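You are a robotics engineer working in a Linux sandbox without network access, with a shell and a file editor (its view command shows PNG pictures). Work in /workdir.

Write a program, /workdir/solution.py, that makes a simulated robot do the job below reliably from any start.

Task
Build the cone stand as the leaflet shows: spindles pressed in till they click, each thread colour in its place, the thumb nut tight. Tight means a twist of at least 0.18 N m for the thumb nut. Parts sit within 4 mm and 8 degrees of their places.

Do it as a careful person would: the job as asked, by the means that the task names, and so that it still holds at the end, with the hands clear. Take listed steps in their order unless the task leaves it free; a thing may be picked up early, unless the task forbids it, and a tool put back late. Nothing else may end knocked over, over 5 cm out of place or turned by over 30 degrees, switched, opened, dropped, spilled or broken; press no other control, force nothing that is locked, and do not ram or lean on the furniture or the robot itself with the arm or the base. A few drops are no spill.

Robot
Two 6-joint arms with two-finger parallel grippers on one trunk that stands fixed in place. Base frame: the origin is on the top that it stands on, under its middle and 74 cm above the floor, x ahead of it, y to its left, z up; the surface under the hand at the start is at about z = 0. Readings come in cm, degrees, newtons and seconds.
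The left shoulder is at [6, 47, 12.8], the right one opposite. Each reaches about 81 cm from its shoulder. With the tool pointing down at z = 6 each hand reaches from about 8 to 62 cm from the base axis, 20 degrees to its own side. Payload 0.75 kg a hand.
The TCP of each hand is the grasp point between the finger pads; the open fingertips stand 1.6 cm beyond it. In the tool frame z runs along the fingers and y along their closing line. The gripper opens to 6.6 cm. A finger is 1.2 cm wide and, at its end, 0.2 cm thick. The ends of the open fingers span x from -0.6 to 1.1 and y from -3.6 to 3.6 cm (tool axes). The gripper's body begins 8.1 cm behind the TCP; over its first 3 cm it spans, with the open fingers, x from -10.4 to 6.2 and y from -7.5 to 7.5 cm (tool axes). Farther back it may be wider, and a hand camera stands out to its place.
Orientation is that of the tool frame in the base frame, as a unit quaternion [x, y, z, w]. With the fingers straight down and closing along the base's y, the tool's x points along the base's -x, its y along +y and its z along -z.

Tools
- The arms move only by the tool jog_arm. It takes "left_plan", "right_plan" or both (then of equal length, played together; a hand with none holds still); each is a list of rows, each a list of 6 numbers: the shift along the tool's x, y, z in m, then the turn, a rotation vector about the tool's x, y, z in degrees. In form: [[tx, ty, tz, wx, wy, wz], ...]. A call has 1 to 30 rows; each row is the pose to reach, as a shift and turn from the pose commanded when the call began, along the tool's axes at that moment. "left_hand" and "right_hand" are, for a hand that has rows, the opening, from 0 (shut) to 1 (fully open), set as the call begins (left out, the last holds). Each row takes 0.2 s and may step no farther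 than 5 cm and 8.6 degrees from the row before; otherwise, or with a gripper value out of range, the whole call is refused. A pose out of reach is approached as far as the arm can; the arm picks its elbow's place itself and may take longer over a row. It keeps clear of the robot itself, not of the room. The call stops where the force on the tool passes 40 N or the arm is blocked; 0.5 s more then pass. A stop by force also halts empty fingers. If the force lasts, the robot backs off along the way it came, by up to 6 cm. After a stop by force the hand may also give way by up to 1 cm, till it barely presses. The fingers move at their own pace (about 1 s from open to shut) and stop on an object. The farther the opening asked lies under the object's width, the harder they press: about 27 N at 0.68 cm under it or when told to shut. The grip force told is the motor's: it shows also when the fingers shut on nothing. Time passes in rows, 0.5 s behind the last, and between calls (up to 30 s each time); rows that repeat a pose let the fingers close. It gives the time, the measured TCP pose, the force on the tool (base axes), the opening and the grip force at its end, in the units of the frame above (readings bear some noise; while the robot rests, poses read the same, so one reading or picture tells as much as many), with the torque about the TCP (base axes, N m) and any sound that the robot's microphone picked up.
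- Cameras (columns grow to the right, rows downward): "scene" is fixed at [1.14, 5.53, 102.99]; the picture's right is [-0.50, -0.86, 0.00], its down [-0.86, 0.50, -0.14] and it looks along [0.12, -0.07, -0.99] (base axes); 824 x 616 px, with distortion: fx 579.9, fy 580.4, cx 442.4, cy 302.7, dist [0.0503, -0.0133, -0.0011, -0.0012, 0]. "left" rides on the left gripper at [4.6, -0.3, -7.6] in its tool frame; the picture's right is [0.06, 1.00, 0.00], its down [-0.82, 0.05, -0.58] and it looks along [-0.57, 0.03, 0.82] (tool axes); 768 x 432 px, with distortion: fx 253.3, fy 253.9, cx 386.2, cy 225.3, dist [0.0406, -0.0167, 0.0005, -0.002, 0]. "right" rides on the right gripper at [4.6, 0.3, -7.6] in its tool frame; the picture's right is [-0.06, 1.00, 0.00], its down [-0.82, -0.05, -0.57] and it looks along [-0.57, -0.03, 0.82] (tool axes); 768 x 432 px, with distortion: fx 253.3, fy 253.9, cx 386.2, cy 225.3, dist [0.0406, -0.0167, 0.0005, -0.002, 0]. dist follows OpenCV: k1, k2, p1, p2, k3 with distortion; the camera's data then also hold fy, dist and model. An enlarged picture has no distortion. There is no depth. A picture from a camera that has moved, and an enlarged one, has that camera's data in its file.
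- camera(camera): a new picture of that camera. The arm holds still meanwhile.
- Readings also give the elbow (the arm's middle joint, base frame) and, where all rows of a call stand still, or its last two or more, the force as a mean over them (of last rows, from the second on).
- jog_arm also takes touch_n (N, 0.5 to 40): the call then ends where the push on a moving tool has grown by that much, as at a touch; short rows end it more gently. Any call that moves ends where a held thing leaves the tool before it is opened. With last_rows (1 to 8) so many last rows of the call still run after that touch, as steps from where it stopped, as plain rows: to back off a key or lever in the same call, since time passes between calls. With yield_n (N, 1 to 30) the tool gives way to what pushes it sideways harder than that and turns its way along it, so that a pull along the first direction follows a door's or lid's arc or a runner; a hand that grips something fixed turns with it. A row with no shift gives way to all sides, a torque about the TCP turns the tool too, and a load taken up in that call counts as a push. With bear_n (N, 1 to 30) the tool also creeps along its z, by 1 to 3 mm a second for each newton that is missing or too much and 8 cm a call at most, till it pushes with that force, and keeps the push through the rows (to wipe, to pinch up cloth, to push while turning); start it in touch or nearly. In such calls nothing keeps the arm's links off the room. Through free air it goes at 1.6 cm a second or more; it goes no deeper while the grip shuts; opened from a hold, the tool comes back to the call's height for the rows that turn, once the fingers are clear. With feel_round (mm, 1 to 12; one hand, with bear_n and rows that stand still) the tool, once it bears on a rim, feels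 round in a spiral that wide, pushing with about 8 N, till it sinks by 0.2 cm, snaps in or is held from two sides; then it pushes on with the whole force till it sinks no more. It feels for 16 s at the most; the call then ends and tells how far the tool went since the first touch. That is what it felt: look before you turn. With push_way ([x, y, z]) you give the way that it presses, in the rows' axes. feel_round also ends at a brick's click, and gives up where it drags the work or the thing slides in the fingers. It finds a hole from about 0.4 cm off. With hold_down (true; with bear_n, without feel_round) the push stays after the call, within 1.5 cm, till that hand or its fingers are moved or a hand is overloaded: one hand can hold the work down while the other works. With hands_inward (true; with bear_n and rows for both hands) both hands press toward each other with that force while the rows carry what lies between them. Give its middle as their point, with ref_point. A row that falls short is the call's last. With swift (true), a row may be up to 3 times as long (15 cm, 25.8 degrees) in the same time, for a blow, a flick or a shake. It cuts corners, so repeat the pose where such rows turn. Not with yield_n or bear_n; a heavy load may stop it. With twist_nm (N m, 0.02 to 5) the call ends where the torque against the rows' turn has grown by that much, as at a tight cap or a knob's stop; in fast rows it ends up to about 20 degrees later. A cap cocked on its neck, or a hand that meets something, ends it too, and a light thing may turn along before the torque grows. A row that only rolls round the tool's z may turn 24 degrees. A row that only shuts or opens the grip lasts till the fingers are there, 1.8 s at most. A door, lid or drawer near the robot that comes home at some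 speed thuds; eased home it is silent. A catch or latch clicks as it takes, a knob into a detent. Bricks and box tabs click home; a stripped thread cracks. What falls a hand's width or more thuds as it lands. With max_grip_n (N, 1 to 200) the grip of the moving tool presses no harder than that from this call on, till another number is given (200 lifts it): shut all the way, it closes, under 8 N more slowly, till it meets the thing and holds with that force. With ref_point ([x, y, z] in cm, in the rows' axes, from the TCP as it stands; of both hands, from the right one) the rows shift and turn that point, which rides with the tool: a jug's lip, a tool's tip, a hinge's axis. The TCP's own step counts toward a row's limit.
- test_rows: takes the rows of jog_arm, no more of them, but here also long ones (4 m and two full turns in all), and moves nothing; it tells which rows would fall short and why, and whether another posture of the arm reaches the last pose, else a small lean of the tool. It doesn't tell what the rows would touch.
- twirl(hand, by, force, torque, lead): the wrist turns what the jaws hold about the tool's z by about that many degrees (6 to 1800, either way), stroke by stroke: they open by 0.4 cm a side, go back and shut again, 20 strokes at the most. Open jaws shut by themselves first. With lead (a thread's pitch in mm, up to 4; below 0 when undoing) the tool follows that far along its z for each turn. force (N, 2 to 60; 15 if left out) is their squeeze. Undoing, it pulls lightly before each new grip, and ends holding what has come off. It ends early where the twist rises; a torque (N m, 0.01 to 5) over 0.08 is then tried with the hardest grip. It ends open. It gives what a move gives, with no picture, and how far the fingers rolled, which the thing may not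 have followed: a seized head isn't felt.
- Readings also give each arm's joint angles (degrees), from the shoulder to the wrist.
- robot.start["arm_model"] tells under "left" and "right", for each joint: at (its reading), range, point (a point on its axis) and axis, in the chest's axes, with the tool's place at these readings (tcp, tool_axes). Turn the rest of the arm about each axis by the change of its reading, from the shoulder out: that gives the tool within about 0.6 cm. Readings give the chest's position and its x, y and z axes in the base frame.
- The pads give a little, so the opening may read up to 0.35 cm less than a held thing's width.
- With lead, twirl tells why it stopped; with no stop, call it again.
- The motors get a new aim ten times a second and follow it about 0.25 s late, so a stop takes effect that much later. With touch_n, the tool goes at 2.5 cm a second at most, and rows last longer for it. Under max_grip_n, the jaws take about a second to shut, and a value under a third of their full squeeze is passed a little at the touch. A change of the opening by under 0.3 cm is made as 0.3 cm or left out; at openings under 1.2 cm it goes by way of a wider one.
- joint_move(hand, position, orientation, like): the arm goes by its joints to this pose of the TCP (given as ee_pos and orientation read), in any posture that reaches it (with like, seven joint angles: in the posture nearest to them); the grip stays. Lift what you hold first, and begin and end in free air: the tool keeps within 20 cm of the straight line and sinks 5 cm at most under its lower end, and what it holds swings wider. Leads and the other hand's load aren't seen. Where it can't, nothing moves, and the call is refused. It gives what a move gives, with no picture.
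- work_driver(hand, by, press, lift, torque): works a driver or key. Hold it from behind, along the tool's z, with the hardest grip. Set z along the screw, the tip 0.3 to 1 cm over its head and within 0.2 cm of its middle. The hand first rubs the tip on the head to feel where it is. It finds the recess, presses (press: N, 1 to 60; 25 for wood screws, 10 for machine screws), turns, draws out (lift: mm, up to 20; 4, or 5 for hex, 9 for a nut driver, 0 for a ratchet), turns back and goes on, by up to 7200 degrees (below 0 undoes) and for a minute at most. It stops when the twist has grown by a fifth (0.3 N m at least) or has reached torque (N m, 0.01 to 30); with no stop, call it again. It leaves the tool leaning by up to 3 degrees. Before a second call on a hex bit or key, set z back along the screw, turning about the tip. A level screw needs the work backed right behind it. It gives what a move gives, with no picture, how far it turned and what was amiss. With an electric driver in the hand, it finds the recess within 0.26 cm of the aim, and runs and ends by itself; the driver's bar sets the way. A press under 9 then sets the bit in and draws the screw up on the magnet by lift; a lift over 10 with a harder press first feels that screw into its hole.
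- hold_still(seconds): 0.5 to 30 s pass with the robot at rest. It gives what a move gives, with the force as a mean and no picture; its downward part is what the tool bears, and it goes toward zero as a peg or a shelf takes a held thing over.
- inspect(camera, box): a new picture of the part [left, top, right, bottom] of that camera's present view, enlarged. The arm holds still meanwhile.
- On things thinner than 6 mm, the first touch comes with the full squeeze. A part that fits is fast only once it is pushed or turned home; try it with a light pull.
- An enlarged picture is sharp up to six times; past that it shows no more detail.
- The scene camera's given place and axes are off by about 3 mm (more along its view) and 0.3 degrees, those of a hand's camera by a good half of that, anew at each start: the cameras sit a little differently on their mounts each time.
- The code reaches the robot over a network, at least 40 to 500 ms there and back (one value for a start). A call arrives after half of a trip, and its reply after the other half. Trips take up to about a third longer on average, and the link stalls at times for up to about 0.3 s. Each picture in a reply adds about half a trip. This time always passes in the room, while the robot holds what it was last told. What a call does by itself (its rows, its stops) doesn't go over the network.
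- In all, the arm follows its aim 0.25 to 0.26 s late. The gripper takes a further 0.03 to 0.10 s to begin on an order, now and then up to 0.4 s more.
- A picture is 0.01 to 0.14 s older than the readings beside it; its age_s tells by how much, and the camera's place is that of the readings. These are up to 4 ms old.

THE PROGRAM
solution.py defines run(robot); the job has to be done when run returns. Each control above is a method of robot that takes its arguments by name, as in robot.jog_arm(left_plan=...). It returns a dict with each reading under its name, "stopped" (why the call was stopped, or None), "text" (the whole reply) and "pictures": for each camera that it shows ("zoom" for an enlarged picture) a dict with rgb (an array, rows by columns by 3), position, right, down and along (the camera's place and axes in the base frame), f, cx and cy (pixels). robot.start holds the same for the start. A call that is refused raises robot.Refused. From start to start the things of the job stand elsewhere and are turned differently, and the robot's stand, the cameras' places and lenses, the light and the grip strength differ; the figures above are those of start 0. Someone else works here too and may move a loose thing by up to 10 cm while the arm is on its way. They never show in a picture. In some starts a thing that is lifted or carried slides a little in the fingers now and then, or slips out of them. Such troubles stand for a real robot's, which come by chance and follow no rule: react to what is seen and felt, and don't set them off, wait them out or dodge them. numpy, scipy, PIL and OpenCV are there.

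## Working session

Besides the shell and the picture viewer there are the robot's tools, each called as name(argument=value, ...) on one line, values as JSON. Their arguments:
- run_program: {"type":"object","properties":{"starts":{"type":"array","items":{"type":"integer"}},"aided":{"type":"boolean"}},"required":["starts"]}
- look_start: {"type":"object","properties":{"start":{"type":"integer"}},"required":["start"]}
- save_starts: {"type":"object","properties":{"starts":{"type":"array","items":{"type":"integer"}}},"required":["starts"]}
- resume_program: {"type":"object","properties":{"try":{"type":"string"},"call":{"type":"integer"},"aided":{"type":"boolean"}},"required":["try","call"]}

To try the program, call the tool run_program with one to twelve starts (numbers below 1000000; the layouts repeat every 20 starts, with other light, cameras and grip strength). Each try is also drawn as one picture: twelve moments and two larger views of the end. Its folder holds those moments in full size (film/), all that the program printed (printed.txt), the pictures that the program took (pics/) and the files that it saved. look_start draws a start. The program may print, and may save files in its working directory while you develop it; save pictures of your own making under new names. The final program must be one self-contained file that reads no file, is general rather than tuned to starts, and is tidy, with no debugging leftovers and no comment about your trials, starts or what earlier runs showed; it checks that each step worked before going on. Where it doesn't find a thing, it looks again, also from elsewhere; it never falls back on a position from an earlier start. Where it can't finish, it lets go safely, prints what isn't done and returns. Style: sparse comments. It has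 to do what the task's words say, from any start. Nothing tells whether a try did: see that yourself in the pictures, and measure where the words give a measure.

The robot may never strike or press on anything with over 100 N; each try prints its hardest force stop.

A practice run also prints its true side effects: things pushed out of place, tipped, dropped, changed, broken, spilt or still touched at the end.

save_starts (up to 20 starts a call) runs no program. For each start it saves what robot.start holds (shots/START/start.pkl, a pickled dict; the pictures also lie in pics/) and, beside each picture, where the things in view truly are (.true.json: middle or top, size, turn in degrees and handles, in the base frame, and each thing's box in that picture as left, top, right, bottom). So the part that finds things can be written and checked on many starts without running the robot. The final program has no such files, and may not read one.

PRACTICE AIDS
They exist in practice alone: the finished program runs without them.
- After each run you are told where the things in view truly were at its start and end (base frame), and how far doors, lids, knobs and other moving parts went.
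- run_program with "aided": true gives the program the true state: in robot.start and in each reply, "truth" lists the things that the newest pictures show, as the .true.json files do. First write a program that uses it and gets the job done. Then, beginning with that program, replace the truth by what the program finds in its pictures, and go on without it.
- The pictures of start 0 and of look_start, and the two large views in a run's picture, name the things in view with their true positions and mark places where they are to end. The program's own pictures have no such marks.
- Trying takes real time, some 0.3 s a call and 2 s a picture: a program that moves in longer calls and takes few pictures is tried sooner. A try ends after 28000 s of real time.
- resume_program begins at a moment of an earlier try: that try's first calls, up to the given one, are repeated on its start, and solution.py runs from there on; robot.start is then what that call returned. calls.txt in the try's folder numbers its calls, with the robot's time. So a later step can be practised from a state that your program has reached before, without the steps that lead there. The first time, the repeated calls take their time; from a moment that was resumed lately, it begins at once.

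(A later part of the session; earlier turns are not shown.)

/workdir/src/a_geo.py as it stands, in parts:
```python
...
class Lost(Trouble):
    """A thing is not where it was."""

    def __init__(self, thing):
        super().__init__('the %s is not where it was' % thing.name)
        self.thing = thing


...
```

```bash
cd /workdir; for r in runs/022_*; do echo == ${r#*start}; grep -E 'DROPPED|TROUBLE|REFOUND|GAVE|CRASH|stopover|STATE (step|tight)' $r/notes.txt | sed -E 's/ +/ /g; s/\[ /[/g; s/ \]/]/g; s/([^0-9])0\.([0-9])/\1.\2/g; s/TROUBLE //; s/is not where it was//; s/STATE //; s/ call//; s/ time [0-9.]+//; s/Lost\(.the /L(/; s/Trouble/T/' | cut -c1-90 | awk '/^step/{printf "%s; ",$0; next} /^DROP/{printf "D %s %s %s; ",$2,$3,$4;next} /^REFOUND/{sub(/REFOUND [a-z ]+/,"R"); printf "%s; ",$0; next} {printf "%s; ",$0}' | fold -w 2000; echo; done
```

```text
== 102
D spindle 4 [15.09; L(spindle ') 29; R[11.92 25.65 5.47] [-0. 0. 1.]; L(spindle ') 41; R[13.83 23.63 5.47] [-0. -0. 1.]; T('the fingers missed the spindle') 57; L(spindle ') 65; R[6.95 33.5 .5] [.59 .81 -0.]; stopover spindle [0. 27. 1.1] 60.92; step1 134; D foam pad 5; L(foam pad ') 148; R[31.05 26.04 1.07] [-.01 .01 1.]; step3 188; D cone holder 2; L(cone holder ') 201; R[9.94 -15.51 2.79] [.01 -.01 1.]; step6 235; stopover guide bar [-9. -24. 1.2] -179.08; D yellow cone 1; L(yellow cone ') 265; R[33.18 -23.41 5.32] [-.03 .05 1.]; step9 295; step12 329; step13 386; step14 419; T('the fingers slid off the thumb nut') 525; T('the fingers slid off the thumb nut') 546; tight 579; 
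== 105
D spindle 0 [14.06; L(spindle ') 33; R[12.94 20.15 5.35] [0. 0. 1.]; L(spindle ') 57; R[13.37 29.27 5.34] [0. -0. 1.]; L(spindle ') 82; R[13.78 17.39 5.35] [0. 0. 1.]; L(spindle ') 106; R[13.89 17.04 5.34] [0. 0. 1.]; L(spindle ') 131; GAVE UP L(spindle '); step1 133; Unfit('the mast does not show over its place') 237; stopover mast None None; L(mast ') 259; R[42.67 -7.95 12.15] [-0. -0. -1.]; stopover mast None None; L(mast ') 285; R[42.67 -7.95 12.15] [-0. -0. -1.]; stopover mast None None; L(mast ') 310; R[42.67 -7.95 12.15] [-0. -0. -1.]; stopover mast None None; L(mast ') 335; GAVE UP L(mast '); 
== 106
D spindle 6 [18.79; L(spindle ') 31; R[16.48 18.59 5.46] [-0. 0. 1.]; Unfit('the spindle cannot be fitted as it is held') 63; L(spindle ') 81; R[22.49 -13.46 3.1] [.42 .91 -0.]; stopover spindle [-9. -24. 1.1] .16; L(spindle ') 119; R[22.25 -13.33 3.1] [.49 .87 -0.]; stopover spindle None None; L(spindle ') 153; GAVE UP L(spindle '); step1 156; step12 189; Unfit('the guide bar does not go in') 386; T('there is no place for the guide bar') 386; step13 484; D thumb nut 5; L(thumb nut ') 497; R[41.54 14.46 .93] [.26 -.01 .97]; stopover thumb nut None None; step14 543; tight 669; 
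== 108
D spindle 4 [17.06; L(spindle ') 30; R[16.11 19.31 5.43] [0. 0. 1.]; L(spindle ') 38; R[15.25 20.38 5.43] [-0. -0. 1.]; L(spindle ') 66; R[15.53 19.41 5.43] [-0. 0. 1.]; L(spindle ') 93; R[16.11 19.31 5.43] [-0. 0. 1.]; Unfit('the spindle does not show over its place') 143; GAVE UP Unfit('the spindle does not show over its place'); step1 156; D mast 2 [37.8; L(mast ') 171; R[37.63 -1.27 1.91] [-.07 -1. 0.]; step12 208; T('the fingers missed the guide bar') 221; step13 264; step14 296; T('the fingers slid off the thumb nut') 398; T('the fingers slid off the thumb nut') 412; tight 439; 
== 109
D spindle 1 [14.89; L(spindle ') 53; R[14.55 16.66 5.43] [0. 0. 1.]; step1 90; D foam pad 0; L(foam pad ') 101; R[26.48 19.91 1.11] [-0. -0. 1.]; step3 171; D cone holder 4; L(cone holder ') 183; R[12.2 -24.77 2.17] [.4 -.91 -.13]; L(cone holder ') 190; R[11.92 -24.13 2.89] [0. .01 1.]; step6 240; D yellow cone 1; L(yellow cone ') 252; R[36.24 -25.1 5.38] [-.06 .09 .99]; L(yellow cone ') 267; R[41.6 -14.21 2.88] [.03 .99 -.11]; stopover yellow cone None None; stopover yellow cone None None; stopover yellow cone None None; T('no grip suits the yellow cone') 285; stopover yellow cone None None; stopover yellow cone None None; stopover yellow cone None None; T('no grip suits the yellow cone') 298; stopover yellow cone None None; stopover yellow cone None None; stopover yellow cone None None; T('no grip suits the yellow cone') 311; GAVE UP T('no grip suits the yellow cone'); step9 312; step12 344; step13 387; D thumb nut 4; L(thumb nut ') 399; R[39.35 14.93 1.38] [0. -0. 1.]; step14 430; T('the fingers slid off the thumb nut') 537; T('the fingers slid off the thumb nut') 553; tight 584; 
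== 111
D spindle 0 [14.01; L(spindle ') 53; R[13.53 25.78 5.65] [-0. -0. 1.]; step1 127; D foam pad 1; L(foam pad ') 137; R[22.58 15.92 1.07] [-.01 .01 1.]; step3 176; D cone holder 0; L(cone holder ') 186; R[27.08 -35.23 1.52] [.18 .97 -.15]; stopover cone holder None None; stopover cone holder None None; stopover cone holder None None; T('no grip suits the cone holder') 202; stopover cone holder None None; stopover cone holder None None; stopover cone holder None None; T('no grip suits the cone holder') 215; stopover cone holder None None; stopover cone holder None None; stopover cone holder None None; T('no grip suits the cone holder') 228; stopover cone holder None None; stopover cone holder None None; stopover cone holder None None; T('no grip suits the cone holder') 241; GAVE UP T('no grip suits the cone holder'); step6 242; D mast 5 [34.07; L(mast ') 256; R[35.67 -2.21 1.78] [-.26 -.97 0.]; stopover mast None None; stopover mast None None; stopover mast None None; T('no grip suits the mast') 285; stopover mast None None; stopover mast None None; stopover mast None None; T('no grip suits the mast') 299; stopover mast None None; stopover mast None None; stopover mast None None; T('no grip suits the mast') 314; step12 352; Unfit('the guide bar does not go in') 546; L(base ') 572; R[25.72 -1. 3.3] [0. 0. 1.]; L(base ') 673; R[25.72 -1. 3.3] [0. 0. 1.]; L(base ') 691; R[25.72 -1. 3.3] [0. 0. 1.]; L(base ') 709; GAVE UP L(base '); 
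== 113
D spindle 1 [14.33; L(spindle ') 52; R[14.09 25.43 5.55] [0. 0. 1.]; step1 82; D foam pad 5; L(foam pad ') 92; R[24.23 13.77 1.05] [-.01 .01 1.]; step3 128; D cone holder 0; L(cone holder ') 138; R[13.71 -20.06 2.83] [.02 0. 1.]; step6 176; D yellow cone 1; L(yellow cone ') 186; R[32.35 -24.26 5.53] [-.01 -.01 1.]; step9 225; D mast 0 [37.62; L(mast ') 237; R[37.01 -1.95 2.02] [0. -1. -0.]; step12 276; step13 324; D thumb nut 4; L(thumb nut ') 338; R[33.3 17.57 1.37] [-.01 0. 1.]; step14 372; T('the fingers slid off the thumb nut') 489; T('the fingers slid off the thumb nut') 513; T('the fingers slid off the thumb nut') 530; tight 555; 
== 114
D spindle 0 [17.66; L(spindle ') 48; R[17.34 30.75 5.55] [0. -0. 1.]; step1 84; D foam pad 4; L(foam pad ') 94; R[31.25 30.15 .97] [0. -.01 1.]; step3 143; D cone holder 2; L(cone holder ') 154; R[19.16 -16.29 2.83] [-.01 .01 1.]; step6 186; D yellow cone 4; L(yellow cone ') 196; R[42.69 -14.39 5.6] [-.04 -.02 1.]; step9 231; step12 263; D guide bar 0; L(guide bar ') 275; R[15.86 3.16 1.2] [-0. -0. 1.]; step13 401; step14 430; tight 538; 
== 115
T('the right arm did not get there: stopped in row 8 (right hand): the arm was blocked (up; T('the right arm did not get there: stopped in row 8 (right hand): the arm was blocked (up; T('the right arm did not get there: stopped in row 8 (right hand): the arm was blocked (up; 
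== 116
D spindle 5 [17.79; L(spindle ') 43; R[16.5 23.44 5.48] [-0. 0. 1.]; Unfit('the spindle cannot be fitted as it is held') 66; L(spindle ') 83; R[24.49 12.74 1.1] [.93 -.37 0.]; stopover spindle [6. 27. 1.1] -30.01; stopover spindle None None; stopover spindle None None; T('no grip suits the spindle') 123; stopover spindle None None; stopover spindle None None; stopover spindle None None; T('no grip suits the spindle') 136; GAVE UP T('no grip suits the spindle'); step1 137; step12 171; step13 486; D thumb nut 5; L(thumb nut ') 498; R[36.14 12.35 1.34] [-0. -0. 1.]; L(thumb nut ') 565; R[33.61 .27 1.88] [-1. -.02 -.08]; stopover thumb nut None None; stopover thumb nut None None; stopover thumb nut None None; T('no grip suits the thumb nut') 598; stopover thumb nut None None; stopover thumb nut None None; stopover thumb nut None None; T('no grip suits the thumb nut') 611; stopover thumb nut None None; stopover thumb nut None None; stopover thumb nut None None; T('no grip suits the thumb nut') 624; GAVE UP T('no grip suits the thumb nut'); 
== 117
D spindle 6 [25.52; L(spindle ') 40; R[27.69 27.89 1.09] [.93 .36 -0.]; step1 104; D foam pad 5; L(foam pad ') 117; R[31.65 20.18 1.08] [0. 0. 1.]; T('the fingers missed the foam pad') 127; step3 162; D cone holder 1; L(cone holder ') 173; R[18.04 -11.79 2.84] [-.01 .01 1.]; step6 213; stopover mast [-9. -21. 1.3] 29.91; stopover guide bar [-9. 6. 1.2] 29.91; D yellow cone 3; L(yellow cone ') 263; R[41.72 -18.54 5.33] [-.04 -0. 1.]; step9 299; step12 337; D guide bar 3; L(guide bar ') 348; R[18.99 11.81 1.2] [0. 0. 1.]; step13 392; step14 426; tight 545; 
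== 118
D spindle 6 [18.43; L(spindle ') 56; R[15.44 21.86 5.65] [-0. -0. 1.]; L(spindle ') 87; R[15.36 18.29 5.64] [0. -0. 1.]; L(spindle ') 101; R[21.31 21.54 1.11] [.87 .49 -0.]; L(spindle ') 128; R[27.61 9.31 3.1] [1. .01 -0.]; stopover spindle None None; stopover spindle None None; stopover spindle [0. 27. 1.1] 60.05; L(spindle ') 168; GAVE UP L(spindle '); step1 169; D mast 0 [37.48; L(mast ') 187; R[35.73 1.06 1.99] [.02 -1. 0.]; step12 249; L(guide bar ') 259; R[11.44 -1.8 1.17] [0. -0. 1.]; step13 310; step14 342; T('the fingers slid off the thumb nut') 452; tight 495; 
```

```bash
cd /workdir && ls && wc -l src/*.py && ls runs | tail -30
```

```text
build.py
dev.py
ed.py
lib.py
m_all.py
m_body.py
m_data.py
m_drop.py
m_exp.py
m_job.py
m_osc.py
m_plain.py
m_probe.py
m_top.py
mk.sh
mn.sh
mock.py
mont.py
mv.py
notes.sh
old
pics
resume.py
runs
shots
solution.py
src
start0
t1.py
t10.py
t11.py
t12.py
t13.py
t14.py
t15.py
t16.py
t17.py
t18.py
t19.py
t2.py
t20.py
t21.py
t22.py
t23.py
t24.py
t25.py
t26.py
t27.py
t28.py
t3.py
t4.py
t5.py
t6.py
t6b.py
t7.py
t8.py
t9.py
view
   145 src/a_geo.py
   143 src/b_kinds.py
   189 src/c_view.py
   256 src/d_arm.py
    83 src/dev.py
   175 src/e_room.py
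    88 src/f_cal.py
   213 src/g_find.py
   261 src/h_pick.py
   290 src/i_fit.py
   307 src/j_job.py
  2150 total
017_start19
018_start1
018_start14
018_start17
018_start19
020_start100
020_start101
020_start103
020_start104
020_start107
020_start110
020_start111
020_start112
020_start114
020_start117
020_start118
020_start119
021_start119
022_start102
022_start105
022_start106
022_start108
022_start109
022_start111
022_start113
022_start114
022_start115
022_start116
022_start117
022_start118
```

```bash
cd /workdir && cat src/a_geo.py src/b_kinds.py src/c_view.py
```

```text
"""Builds the cone thread stand. Lengths are in cm, angles in degrees, poses are 4x4 matrices."""
from contextlib import contextmanager, suppress
from functools import lru_cache
from itertools import product

import cv2
import numpy as np
from scipy.optimize import least_squares
from scipy.spatial import ConvexHull
from scipy.spatial.transform import Rotation

UP = np.array([0.0, 0.0, 1.0])
norm, inv = np.linalg.norm, np.linalg.inv


class Trouble(Exception):
    """A step did not work and may be tried again."""


class Unfit(Trouble):
    """A part has to be put down and taken anew."""


class Lost(Trouble):
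    """A thing is not where it was."""

    def __init__(self, thing):
        super().__init__('the %s is not where it was' % thing.name)
        self.thing = thing


# ---------------------------------------------------------------- geometry

def unit(v):
    return np.asarray(v, float) / (norm(v, axis=-1, keepdims=True) + 1e-12)


def turn(vector):
    return Rotation.from_rotvec(vector, degrees=True).as_matrix()


def angles(R):
    return Rotation.from_matrix(R[:3, :3]).as_rotvec(degrees=True)


def pose(place=(0, 0, 0), R=None):
    T = np.eye(4)
    T[:3, 3] = place
    if R is not None:
        T[:3, :3] = R[:3, :3]
    return T


def spin(angle, axis=2):
    c, s = np.cos(np.radians(angle)), np.sin(np.radians(angle))
    i, j = (axis + 1) % 3, (axis + 2) % 3
    T = np.eye(4)
    T[i, i], T[i, j], T[j, i], T[j, j] = c, -s, s, c
    return T


def put(T, points):
    return np.asarray(points, float) @ T[:3, :3].T + T[:3, 3]


def nudge(d):
    return pose(d[:3], turn(d[3:]))


def raised(T, height):
    return pose(height * UP) @ T


def about(centre, T):
    return pose(centre) @ T @ pose(-np.asarray(centre))


def between(A, B, share):
    return pose(A[:3, 3] + share * (B[:3, 3] - A[:3, 3]), turn(share * angles(B @ inv(A))) @ A[:3, :3])


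def angle_of(a, b):
    return np.degrees(np.arccos(np.clip(unit(a) @ unit(b), -1, 1)))


def tipped(a, b):
    """The least turn that takes the direction a to b."""
    return pose(R=turn(unit(np.cross(a, b)) * angle_of(a, b)))


def heading_of(v):
    return np.degrees(np.arctan2(v[1], v[0]))


def lean(heading, tilt):
    """Tool axes that point down and lean toward the heading, with the jaws closing level."""
    return spin(heading) @ spin(180 - tilt, 1)


def box(xs, ys, zs):
    return np.array(list(product(xs, ys, zs)), float)


def lathe(*profile, sides=16):
    a = np.arange(sides) * 2 * np.pi / sides
    return np.vstack([np.c_[r * np.cos(a), r * np.sin(a), np.full(sides, z)] for z, r in profile])


class Solid:
    """A union of convex pieces."""

    def __init__(self, pieces, spacing=0.6):
        hulls = [ConvexHull(piece) for piece in pieces]
        planes = [np.unique(hull.equations.round(4), axis=0) for hull in hulls]
        self.planes = np.array([np.resize(p, (max(map(len, planes)), 4)) for p in planes])
        self.corners = np.vstack(pieces)
        self.low, self.high = self.corners.min(0), self.corners.max(0)
        self.middle = (self.low + self.high) / 2
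        points = [self.corners]
        for a, b, c in np.vstack([hull.points[hull.simplices] for hull in hulls]):
            n = int(max(norm(b - a), norm(c - a), norm(c - b)) / spacing) + 1
            i, j = np.triu_indices(n + 1)
            points.append(a + np.outer(i / n, b - a) + np.outer(1 - j / n, c - a))
        points = np.vstack(points)
        self.cloud = points[np.unique((points / spacing).round(), axis=0, return_index=True)[1]]

    def heights(self, points):
        flat = self.planes.reshape(-1, 4)
        return (points @ flat[:, :3].T + flat[:, 3]).reshape(-1, *self.planes.shape[:2])

    def distance(self, T, points, margins=0.0):
        """The least distance of the points from the solid at T, up to 3 cm."""
        points = (points - T[:3, 3]) @ T[:3, :3]
        points = points[((points > self.low - 4) & (points < self.high + 4)).all(1)]
        return np.min(self.heights(points).max(2) - margins, initial=3.0)

    def hides(self, points, eye, grown=0.0):
        """Whether the solid lies between each point and the eye."""
        a, b = self.heights(points) - grown, self.heights(eye[None]) - grown
        crossing = a / np.where(a == b, 1e-9, a - b)
        enters = np.where(a > 0, np.where(b > 0, 2, crossing), 0).max(2)
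        leaves = np.where((b > 0) & (a <= 0), crossing, 1).min(2)
        return ((enters < leaves) & (b > 0).any(2)).any(1)


# ---------------------------------------------------------------- shapes
# An edge sample is a point, its tangent, its outward direction and a sign: 1 if brighter inside, -1 if darker.

def line(a, b, out, sign=0, step=0.5):
    a, b = np.array(a, float), np.array(b, float)
    n = max(2, int(norm(b - a) / step))
    return np.hstack([a + (b - a) * (np.arange(n)[:, None] + 0.5) / n, np.tile(np.r_[unit(b - a), out, sign], (n, 1))])


def ring(centre, radius, sign=0):
    n = int(14 + 10 * radius)
    out = lathe((0, 1), sides=n)
    return np.c_[centre + radius * out, np.cross(UP, out), out, np.full(n, sign)]


def outline(corners, z, sign=0, step=0.5):
    """The sides of a level polygon, given counter-clockwise."""
    corners = [np.r_[corner, z] for corner in corners]
    return np.vstack([line(a, b, unit(np.cross(b - a, UP)), sign, step)
                      for a, b in zip(corners, corners[1:] + corners[:1])])


def rectangle(x, y, half_x, half_y):
    return [(x + i * half_x, y + j * half_y) for i, j in ((1, -1), (1, 1), (-1, 1), (-1, -1))]


def posts(corners, low, high, step=0.4):
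    return np.vstack([line((*c, low), (*c, high), unit(np.r_[c - np.mean(corners, 0), 0]), 0, step) for c in corners])


class Kind:
    """A part's shape. Its origin is the middle of its foot, and z points up as it is built in."""

    def __init__(self, pieces, edges, tone, flanks=(), spins=(0,), spacing=0.6):
        self.solid = Solid(pieces, spacing)
        self.fixed, self.flanks, self.tone = np.vstack(edges), flanks, tone
        self.spins = [spin(a) for a in spins]
        self.round = len(spins) > 4
        self.flip = about(self.solid.middle, spin(180, 0))

    def edges(self, eye):
        """The edge samples that are seen from the eye, with the outlines of round flanks."""
        found = [self.fixed]
        for z0, r0, z1, r1, sign in self.flanks:
            cosine = (r0 - (r0 - r1) / (z1 - z0) * (eye[2] - z0)) / (norm(eye[:2]) + 1e-9)
            for side in (-1, 1) if abs(cosine) < 1 else ():
                out = spin(heading_of(eye) + side * np.degrees(np.arccos(cosine)))[:3, 0]
                found.append(line(r0 * out + z0 * UP, r1 * out + z1 * UP, out, sign, 0.35))
        found = np.vstack(found)
        return found[~self.solid.hides(found[:, :3], eye, -0.02)]


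MAT = 0.6
PLATE, SOCKET_TOP, SPINDLE_FOOT = 2.0, 5.4, 0.8
HOLES = [(-1.7, 7.8), (-1.7, 0.0), (-1.7, -7.8)]
BLOCK_HOLES = [(0, y, 0.5) for y in (-4.8, 0, 4.8)]
SOCKET = (4.7, 0.0)
SHAFT, TENON, STUD = 20.35, 21.55, 23.1
ANY = range(0, 360, 15)

BASE = Kind([box((-6.5, 6.5), (-12, 12), (0, PLATE)), box((3.33, 6.07), (-1.37, 1.37), (PLATE, SOCKET_TOP))],
            [outline(rectangle(0, 0, 6.5, 12), PLATE, 1, 0.6), outline(rectangle(0, 0, 6.5, 12), 0, 0, 1.2),
             outline(rectangle(*SOCKET, 1.37, 1.37), SOCKET_TOP, 0, 0.35),
             outline(rectangle(*SOCKET, 0.75, 0.75), SOCKET_TOP - 0.2, -1, 0.3),
             posts(rectangle(*SOCKET, 1.37, 1.37), PLATE, SOCKET_TOP)]
            + [ring((*hole, PLATE), 0.55, -1) for hole in HOLES], 'white', spacing=0.9)
SPINDLE = Kind([lathe((0, 0.4), (0.1, 0.5), (8.4, 0.5), (8.5, 0.4))],
               [ring((0, 0, 8.5), 0.4), ring((0, 0, 8.4), 0.5), ring((0, 0, 0.1), 0.5)],
               'steel', [(0.1, 0.5, 8.4, 0.5, 0)], ANY, 0.4)
PAD = Kind([lathe((0, 2.8), (1, 2.8), sides=24)],
           [ring((0, 0, 1), 2.8), ring((0, 0, 0), 2.8), ring((0, 0, 1), 0.6, -1)], 'white', (), ANY)
HOLDER = Kind([lathe((0, 1.9), (0.3, 1.9), (4.5, 1.2))],
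              [ring((0, 0, 0), 1.9, -1), ring((0, 0, 4.5), 1.2), ring((0, 0, 4.5), 0.58)],
              'black', [(0.3, 1.9, 4.5, 1.2, -1)], ANY)
CONES = [Kind([lathe((0, 2.68), (0.7, 2.68), (7.9, 2.1), (8.5, 1.75)), lathe((8.5, 1.25), (9.6, 1.13))],
              [ring((0, 0, 0), 2.68), ring((0, 0, 9.6), 1.13, 1), ring((0, 0, 9.6), 0.9, -1)],
              tone, [(0.7, 2.68, 7.9, 2.1, 0)], ANY) for tone in ('red', 'yellow', 'blue')]
MAST = Kind([box((-0.7, 0.7), (-0.7, 0.7), (0, SHAFT)), box((-0.5, 0.5), (-0.5, 0.5), (SHAFT, TENON)),
             lathe((TENON, 0.28), (STUD, 0.28))],
            [posts(rectangle(0, 0, 0.7, 0.7), 0, SHAFT, 0.7), outline(rectangle(0, 0, 0.7, 0.7), 0, 0, 0.25),
             outline(rectangle(0, 0, 0.7, 0.7), SHAFT, 0, 0.25), posts(rectangle(0, 0, 0.5, 0.5), SHAFT, TENON, 0.3),
             outline(rectangle(0, 0, 0.5, 0.5), TENON, 0, 0.3), ring((0, 0, STUD), 0.22)],
            'steel', [(TENON, 0.28, STUD, 0.28, 0)], (0, 90, 180, 270), 0.5)
BAR_RIM = [(1.3, -1.3), (1.3, 1.3), (-1.3, 1.3), (-1.3, 0.65), (-5.5, 0.65), (-5.5, 9), (-7.3, 9),
           (-7.3, -9), (-5.5, -9), (-5.5, -0.65), (-1.3, -0.65), (-1.3, -1.3)]
BAR = Kind([put(spin(a), box((0.54, 1.3), (-1.3, 1.3), (0, 1.2))) for a in (0, 90, 180, 270)]
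           + [box((-5.5, -1.3), (-0.65, 0.65), (0, 1.2)), box((-7.3, -5.5), (-9, 9), (0, 1.2))],
           [outline(BAR_RIM, 1.2), outline(BAR_RIM, 0, 0, 0.8), outline(rectangle(0, 0, 0.54, 0.54), 1.2, 0, 0.25)], 'teal')
NUT = Kind([lathe((0, 0.85), (0.48, 0.85)), lathe((0.48, 1.23), (0.58, 1.29), (1.4, 1.29), (1.5, 1.2))],
           [ring((0, 0, 0), 0.85, -1), ring((0, 0, 0.48), 1.23), ring((0, 0, 1.5), 1.2), ring((0, 0, 1.5), 0.41)],
           'black', [(0.58, 1.29, 1.4, 1.29, -1)], ANY)
BLOCK = Kind([box((-2.75, 2.75), (-7.3, 7.3), (0, 2.4))],
             [outline(rectangle(0, 0, 2.75, 7.3), 2.4), outline(rectangle(0, 0, 2.75, 7.3), 0)], 'wood', spacing=0.9)
BOARD = Kind([box((-16.5, 16.5), (-32, 32), (0, MAT))], [outline(rectangle(0, 0, 16.5, 32), MAT, 0, 1.5)], 'grey', spacing=9)
SLOPE = spin(-60, 1)
LEAFLET = Kind([put(SLOPE, box((0, 30), (-21, 21), (-0.4, 0)))],
               [line(put(SLOPE, a), put(SLOPE, b), SLOPE[:3, :3] @ out, 1, 1.0) for a, b, out in (
                   ((0, -21, 0), (0, 21, 0), (-1, 0, 0)), ((0, 21, 0), (30, 21, 0), (0, 1, 0)),
                   ((0, -21, 0), (30, -21, 0), (0, -1, 0)), ((30, -21, 0), (30, 21, 0), (1, 0, 0)))], 'white', spacing=1.2)

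TRUNK = Solid([lathe((0, 4.6), (8, 4.6)), lathe((8, 3.2), (13, 3.2)), put(pose(9 * UP) @ spin(-19, 1), lathe((0, 2.5), (52, 2.5)))], 1.2)
ARM_FOOT = Solid([lathe((0, 9), (8, 9)), lathe((8, 7.5), (18, 7.5))], 1.5)
LIMB = Solid([lathe((0, 3.5), (31, 3.5), sides=6)], 30)
RESTS = Solid([box((11.7, 15.3), (y - 0.5, y + 0.5), (MAT, 1.3)) for y in (-6.5, 6.5)])
CLUTTER = Solid([box((-12, 20), (-60, -40), (0, 8))], 1.5)  # the table past the mat's right end is not free
FINGER = np.array([(x, y, z) for z, xs, ys in ((1.6, (-0.1, 1.1), (0, 0.25)), (-1, (-1.1, 1.55), (0.15, 1.4)),
                                               (-5.3, (-2.9, 2.9), (0.6, 2.4)), (-7.7, (-2.9, 2.9), (0.6, 2.4)))
                   for x, y in product(xs, ys)])
HAND_MARGINS = np.array([0, 0, 0.25, 0.4, 0.6, 0.6])


@lru_cache(None)
def hand_solid(gap):
    fingers = [(FINGER + (0, gap / 2, 0)) * (1, side, 1) for side in (-1, 1)]
    return Solid(fingers + [box((-3, 3), (-7.5, 7.5), (-11, -7.7)), box((3, 6.3), (-1.6, 1.6), (-12, -7.7)),
                            box((-11.5, -3), (-2.3, 2.3), (-14, -9.4)), box((-3.5, 3.5), (-3.5, 3.5), (-23, -11))], 1.5)


def finger_edges(gap):
    y = gap / 2
    return np.vstack([edge for s in (-1, 1) for edge in (
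        line((1.01, s * (y + 0.18), 1.19), (1.51, s * (y + 1.38), -1.41), (1, s, 0), -1, 0.18),
        line((0.81, s * (y - 0.03), 1.69), (-0.09, s * (y - 0.03), 1.69), (0, -s, 0), -1, 0.11),
        line((-0.29, s * (y + 0.03), 1.19), (-2.31, s * (y + 0.58), -4.41), (0, -s, 0), -1, 0.25))])


class Thing:
    def __init__(self, name, kind, T, carrier=None):
        self.name, self.kind, self.T, self.carrier = name, kind, T, carrier

    @property
    def middle(self):
        return put(self.T, self.kind.solid.middle)

    @property
    def corners(self):
        return put(self.T, self.kind.solid.corners)

    def beyond(self, points):
        """How far the points lie outside the rim, along x and along y."""
        return abs(put(inv(self.T), points)[..., :2]) - self.kind.solid.high[:2]


# ---------------------------------------------------------------- pictures

class View:
    def __init__(self, picture):
        self.image = cv2.GaussianBlur(picture['rgb'].astype(np.float32), (0, 0), 0.7)
        self.size = np.array(self.image.shape[1::-1])
        axes = np.column_stack([picture['right'], picture['down'], picture['along']])
        self.T = pose(picture['position'], Rotation.from_matrix(axes).as_matrix())
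        self.f = np.array([picture['f'], picture.get('fy', picture['f'])])
        self.centre = np.array([picture['cx'], picture['cy']])
        self.distortion = np.array(picture.get('dist', np.zeros(5)), float)
        self.hand = self.mount = None
        self.rgb = picture['rgb']  #dev

    @property
    def hand_screen(self):
        """The hand that carries the camera, if any."""
        return [(self.hand, self.T @ inv(self.mount), 0.25)] if self.hand else []

    def pixels(self, points):
        """Where points of the camera's frame show."""
        depth = np.maximum(points[..., 2], 1e-3)
        x, y = points[..., 0] / depth, points[..., 1] / depth
        k1, k2, p1, p2 = self.distortion[:4]
        r2 = np.minimum(x * x + y * y, 3.6)
        gain = 1 + r2 * (k1 + k2 * r2)
        return np.stack([x * gain + 2 * p1 * x * y + p2 * (r2 + 2 * x * x),
                         y * gain + 2 * p2 * x * y + p1 * (r2 + 2 * y * y)], -1) * self.f + self.centre

    def project(self, points):
        return self.pixels(put(inv(self.T), points))

    def shows(self, uv):
        return ((uv > 2) & (uv < self.size - 3)).all(-1)

    def sample(self, uv, image=None):
        uv = uv.astype(np.float32)
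        return cv2.remap(self.image if image is None else image, uv[..., 0], uv[..., 1], cv2.INTER_LINEAR,
                         borderMode=cv2.BORDER_REPLICATE)

    @lru_cache(8)
    def tone(self, name):
        """A map in which a part of that colour stands out from its surroundings by about 1."""
        r, g, b = np.moveaxis(np.log(self.image + 8), 2, 0)
        return {'red': lambda: np.clip(r - np.maximum(g, b), 0.2, 0.6) / 0.25,
                'yellow': lambda: np.clip(np.minimum(r, g) - b - np.maximum(r - g - 0.2, 0), 0.1, 1) / 0.25,
                'blue': lambda: np.maximum(b - np.maximum(r, g), -0.1) / 0.2,
                'teal': lambda: np.maximum(np.minimum(g, b) - r, -0.1) / 0.18,
                'wood': lambda: (r - b) / 0.25,
                'grey': lambda: (b - r) / 0.25,
                'bluish': lambda: (b - r) / 0.06,
                'white': lambda: np.minimum(np.minimum(r, g), b) / 0.2,
                'black': lambda: -np.maximum(np.maximum(r, g), b) / 0.7,
                'steel': lambda: g / 0.2}[name]()

    def trace(self, M, edges):
        """Pixels and outward normals of the edges of a body at M in the camera's frame."""
        points = put(M, edges[:, :3])
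        uv = self.pixels(points)
        along, out = (self.pixels(points + 0.01 * edges[:, i:i + 3] @ M[:3, :3].T) - uv for i in (3, 6))
        normal = unit(along)[:, ::-1] * (1, -1)
        return uv, normal * np.where((out * normal).sum(1) < 0, -1, 1)[:, None]

    def seek(self, uv, normal, signs, reach):
        """How far along each normal the likeliest edge lies, and how strong it is."""
        steps = np.arange(-reach - 1.5, reach + 1.51, 0.5)
        spots = uv[:, None] + normal[:, None] * steps[:, None]
        across = normal[:, None, ::-1] * (1, -1)
        colours = sum(self.sample(spots + k * across) for k in (-2, -1, 0, 1, 2)) / 5
        change = colours[:, :-4] - colours[:, 4:]
        strength = norm(change, axis=2) / np.sqrt(colours[:, 2:-2].mean(2) + 20) / 1.6
        strength *= (change.sum(2) * signs[:, None] >= 0) & self.shows(spots[:, 2:-2])
        a, b, c = strength[:, :-2], strength[:, 1:-1], strength[:, 2:]
        peaks = b * ((b >= a) & (b > c))
        steps = steps[3:-3]
        best = ((np.minimum(peaks, 3) ** 0.7 + 0.01 * peaks) * np.exp(-0.5 * (steps / reach) ** 2)).argmax(1)
        at = np.arange(len(uv)), best
        return steps[best] + 0.25 * (a - c)[at] / np.minimum((a - 2 * b + c)[at], -1e-6), peaks[at]


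def in_sight(view, points, screens):
    """Which points show in the view past the screens, each a solid with its pose."""
    seen = view.shows(view.project(points))
    for solid, T, grown in screens + view.hand_screen:
        if seen.any():
            seen[seen] = ~solid.hides(put(inv(T), points[seen]), put(inv(T), view.T[:3, 3]), grown)
    return seen


def edges_in(view, kind, T, screens):
    edges = kind.edges(put(inv(T), view.T[:3, 3]))
    return edges[in_sight(view, put(T, edges[:, :3]), screens)]


def align(links, spreads, reaches, start=0):
    """Finds the small pose changes, within their spreads, that lay model edges on the edges in the pictures.

    A link is a view, edge samples and a function from the changes to the body's pose in that camera's frame.
    Gives the changes and, for each link, which of its samples were matched.
    """
    size = 6 * len(spreads)
    firmness = 1 / np.r_[np.ravel(spreads), np.full(len(links), 0.4)] ** 2
    state = np.r_[np.zeros(size) + np.ravel(start), np.zeros(len(links))]
    owner = np.concatenate([np.full(len(edges), k) for k, (_, edges, _) in enumerate(links)])

    def changes(x):
        return [nudge(d) for d in x[:size].reshape(-1, 6)]

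    for reach in reaches:
        now, tried = changes(state), [changes(state + step) for step in 0.01 * np.eye(size, len(state))]
        rows = []
        for k, (view, edges, place) in enumerate(links):
            if len(edges):
                uv, normal = view.trace(place(now), edges)
                span = max(1.5, round(reach * view.f[0] / np.median(put(place(now), edges[:, :3])[:, 2])))
                slopes = np.zeros((len(edges), len(state)))
                for i, other in enumerate(tried):
                    slopes[:, i] = ((view.pixels(put(place(other), edges[:, :3])) - uv) * normal).sum(1) / 0.01
                slopes[:, size + k] = edges[:, 9]
                offset, strength = view.seek(uv + normal * edges[:, 9:] * state[size + k], normal, edges[:, 9], span)
                rows.append(np.c_[slopes, offset, strength, np.full(len(edges), span)])
        if not rows:
            return changes(state), [np.zeros(0, bool)] * len(links)
        rows = np.vstack(rows)
        slopes, (offset, strength, span) = rows[:, :-3], rows[:, -3:].T
        step = np.zeros(len(state))
        for share in (1, 0.5, 0.3, 0.2):
            scale = np.maximum(share * span, 0.7)
            weight = np.clip((strength - 0.25) / 0.8, 0, 1) / (1 + ((offset - slopes @ step) / scale) ** 2) ** 2
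            step = np.linalg.solve(slopes.T @ (slopes * weight[:, None]) + np.diag(firmness),
                                   slopes.T @ (weight * offset) - firmness * state)
        state += step
    matched = (abs(offset - slopes @ step) < np.maximum(0.6 * span, 1)) & (strength > 0.45)
    DEV.overlay(links, changes(state), matched, owner)  #dev
    return changes(state), [matched[owner == k] for k in range(len(links))]


def share_of(matched):
    return sum(map(np.sum, matched)) / max(sum(map(len, matched)), 14)


def rim_pairs(view, kind, T, width):
    """Pairs of points just inside and just outside the outline of a part at T."""
    eye = put(inv(T), view.T[:3, 3])
    edges = kind.edges(eye)
    rays = unit(edges[:, :3] - eye)
    out = width * unit(np.cross(rays, edges[:, 3:6]))
    first, second = (kind.solid.hides(edges[:, :3] + side * out + 30 * rays, eye) for side in (-1, 1))
    out, points = (out * np.where(first, 1, -1)[:, None])[first != second], edges[first != second, :3]
    every = slice(None, None, len(points) // 45 + 1)
    return put(T, (points - out)[every]), put(T, (points + out)[every])


def outline_scores(view, kind, T, shifts, width, screens=None):
    """How well the outline of a part at T shows by its colour, for each shift."""
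    tone = view.tone('bluish' if kind is PAD and T[2, 3] > PLATE else kind.tone)
    pairs = rim_pairs(view, kind, T, width)
    if len(pairs[0]) < 6:
        return np.zeros(len(shifts))
    inner, outer = (view.project(points + shifts[:, None]) for points in pairs)
    contrast = view.sample(inner, tone) - view.sample(outer, tone)
    contrast = np.tanh(1.3 * np.maximum(abs(contrast) if kind.tone == 'steel' else contrast, -0.3))
    clear = view.shows(inner) & view.shows(outer) & (not screens or in_sight(view, pairs[0], screens))
    return np.where(clear, contrast, 0.3).mean(1)


def scan(view, kind, poses, radius, step=0.35):
    """Places within a radius of the poses where the outline of a part shows by its colour: (score, pose), best first."""
    found = []
    for T in poses:
        cells = max(1, int(min(radius, 0.06 * norm(T[:3, 3] - view.T[:3, 3])) / step))
        grid = step * box(range(-cells, cells + 1), range(-cells, cells + 1), (0,))
        pitch = (2 * cells + 1) * step
        tiles = range(-round(radius / pitch - 0.01), round(radius / pitch - 0.01) + 1)
        peaks = []
        for shift in pitch * box(tiles, tiles, (0,)):
            tile = pose(shift) @ T
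            if view.shows(view.project(put(tile, kind.solid.corners))).any():
                score = outline_scores(view, kind, tile, grid, max(step, 0.3))
                top = cv2.dilate(score.reshape(2 * cells + 1, -1), np.ones((5, 5))).ravel()
                peaks += [(score[k], shift + grid[k]) for k in np.flatnonzero((score >= top) & (score > 0.42))]
        kept = []
        for score, shift in sorted(peaks, key=lambda pair: -pair[0])[:150]:
            if all(norm(shift - other) > 2 for other in kept):
                kept.append(shift)
                found.append((score, pose(shift) @ T))
    return sorted(found, key=lambda pair: -pair[0])
```

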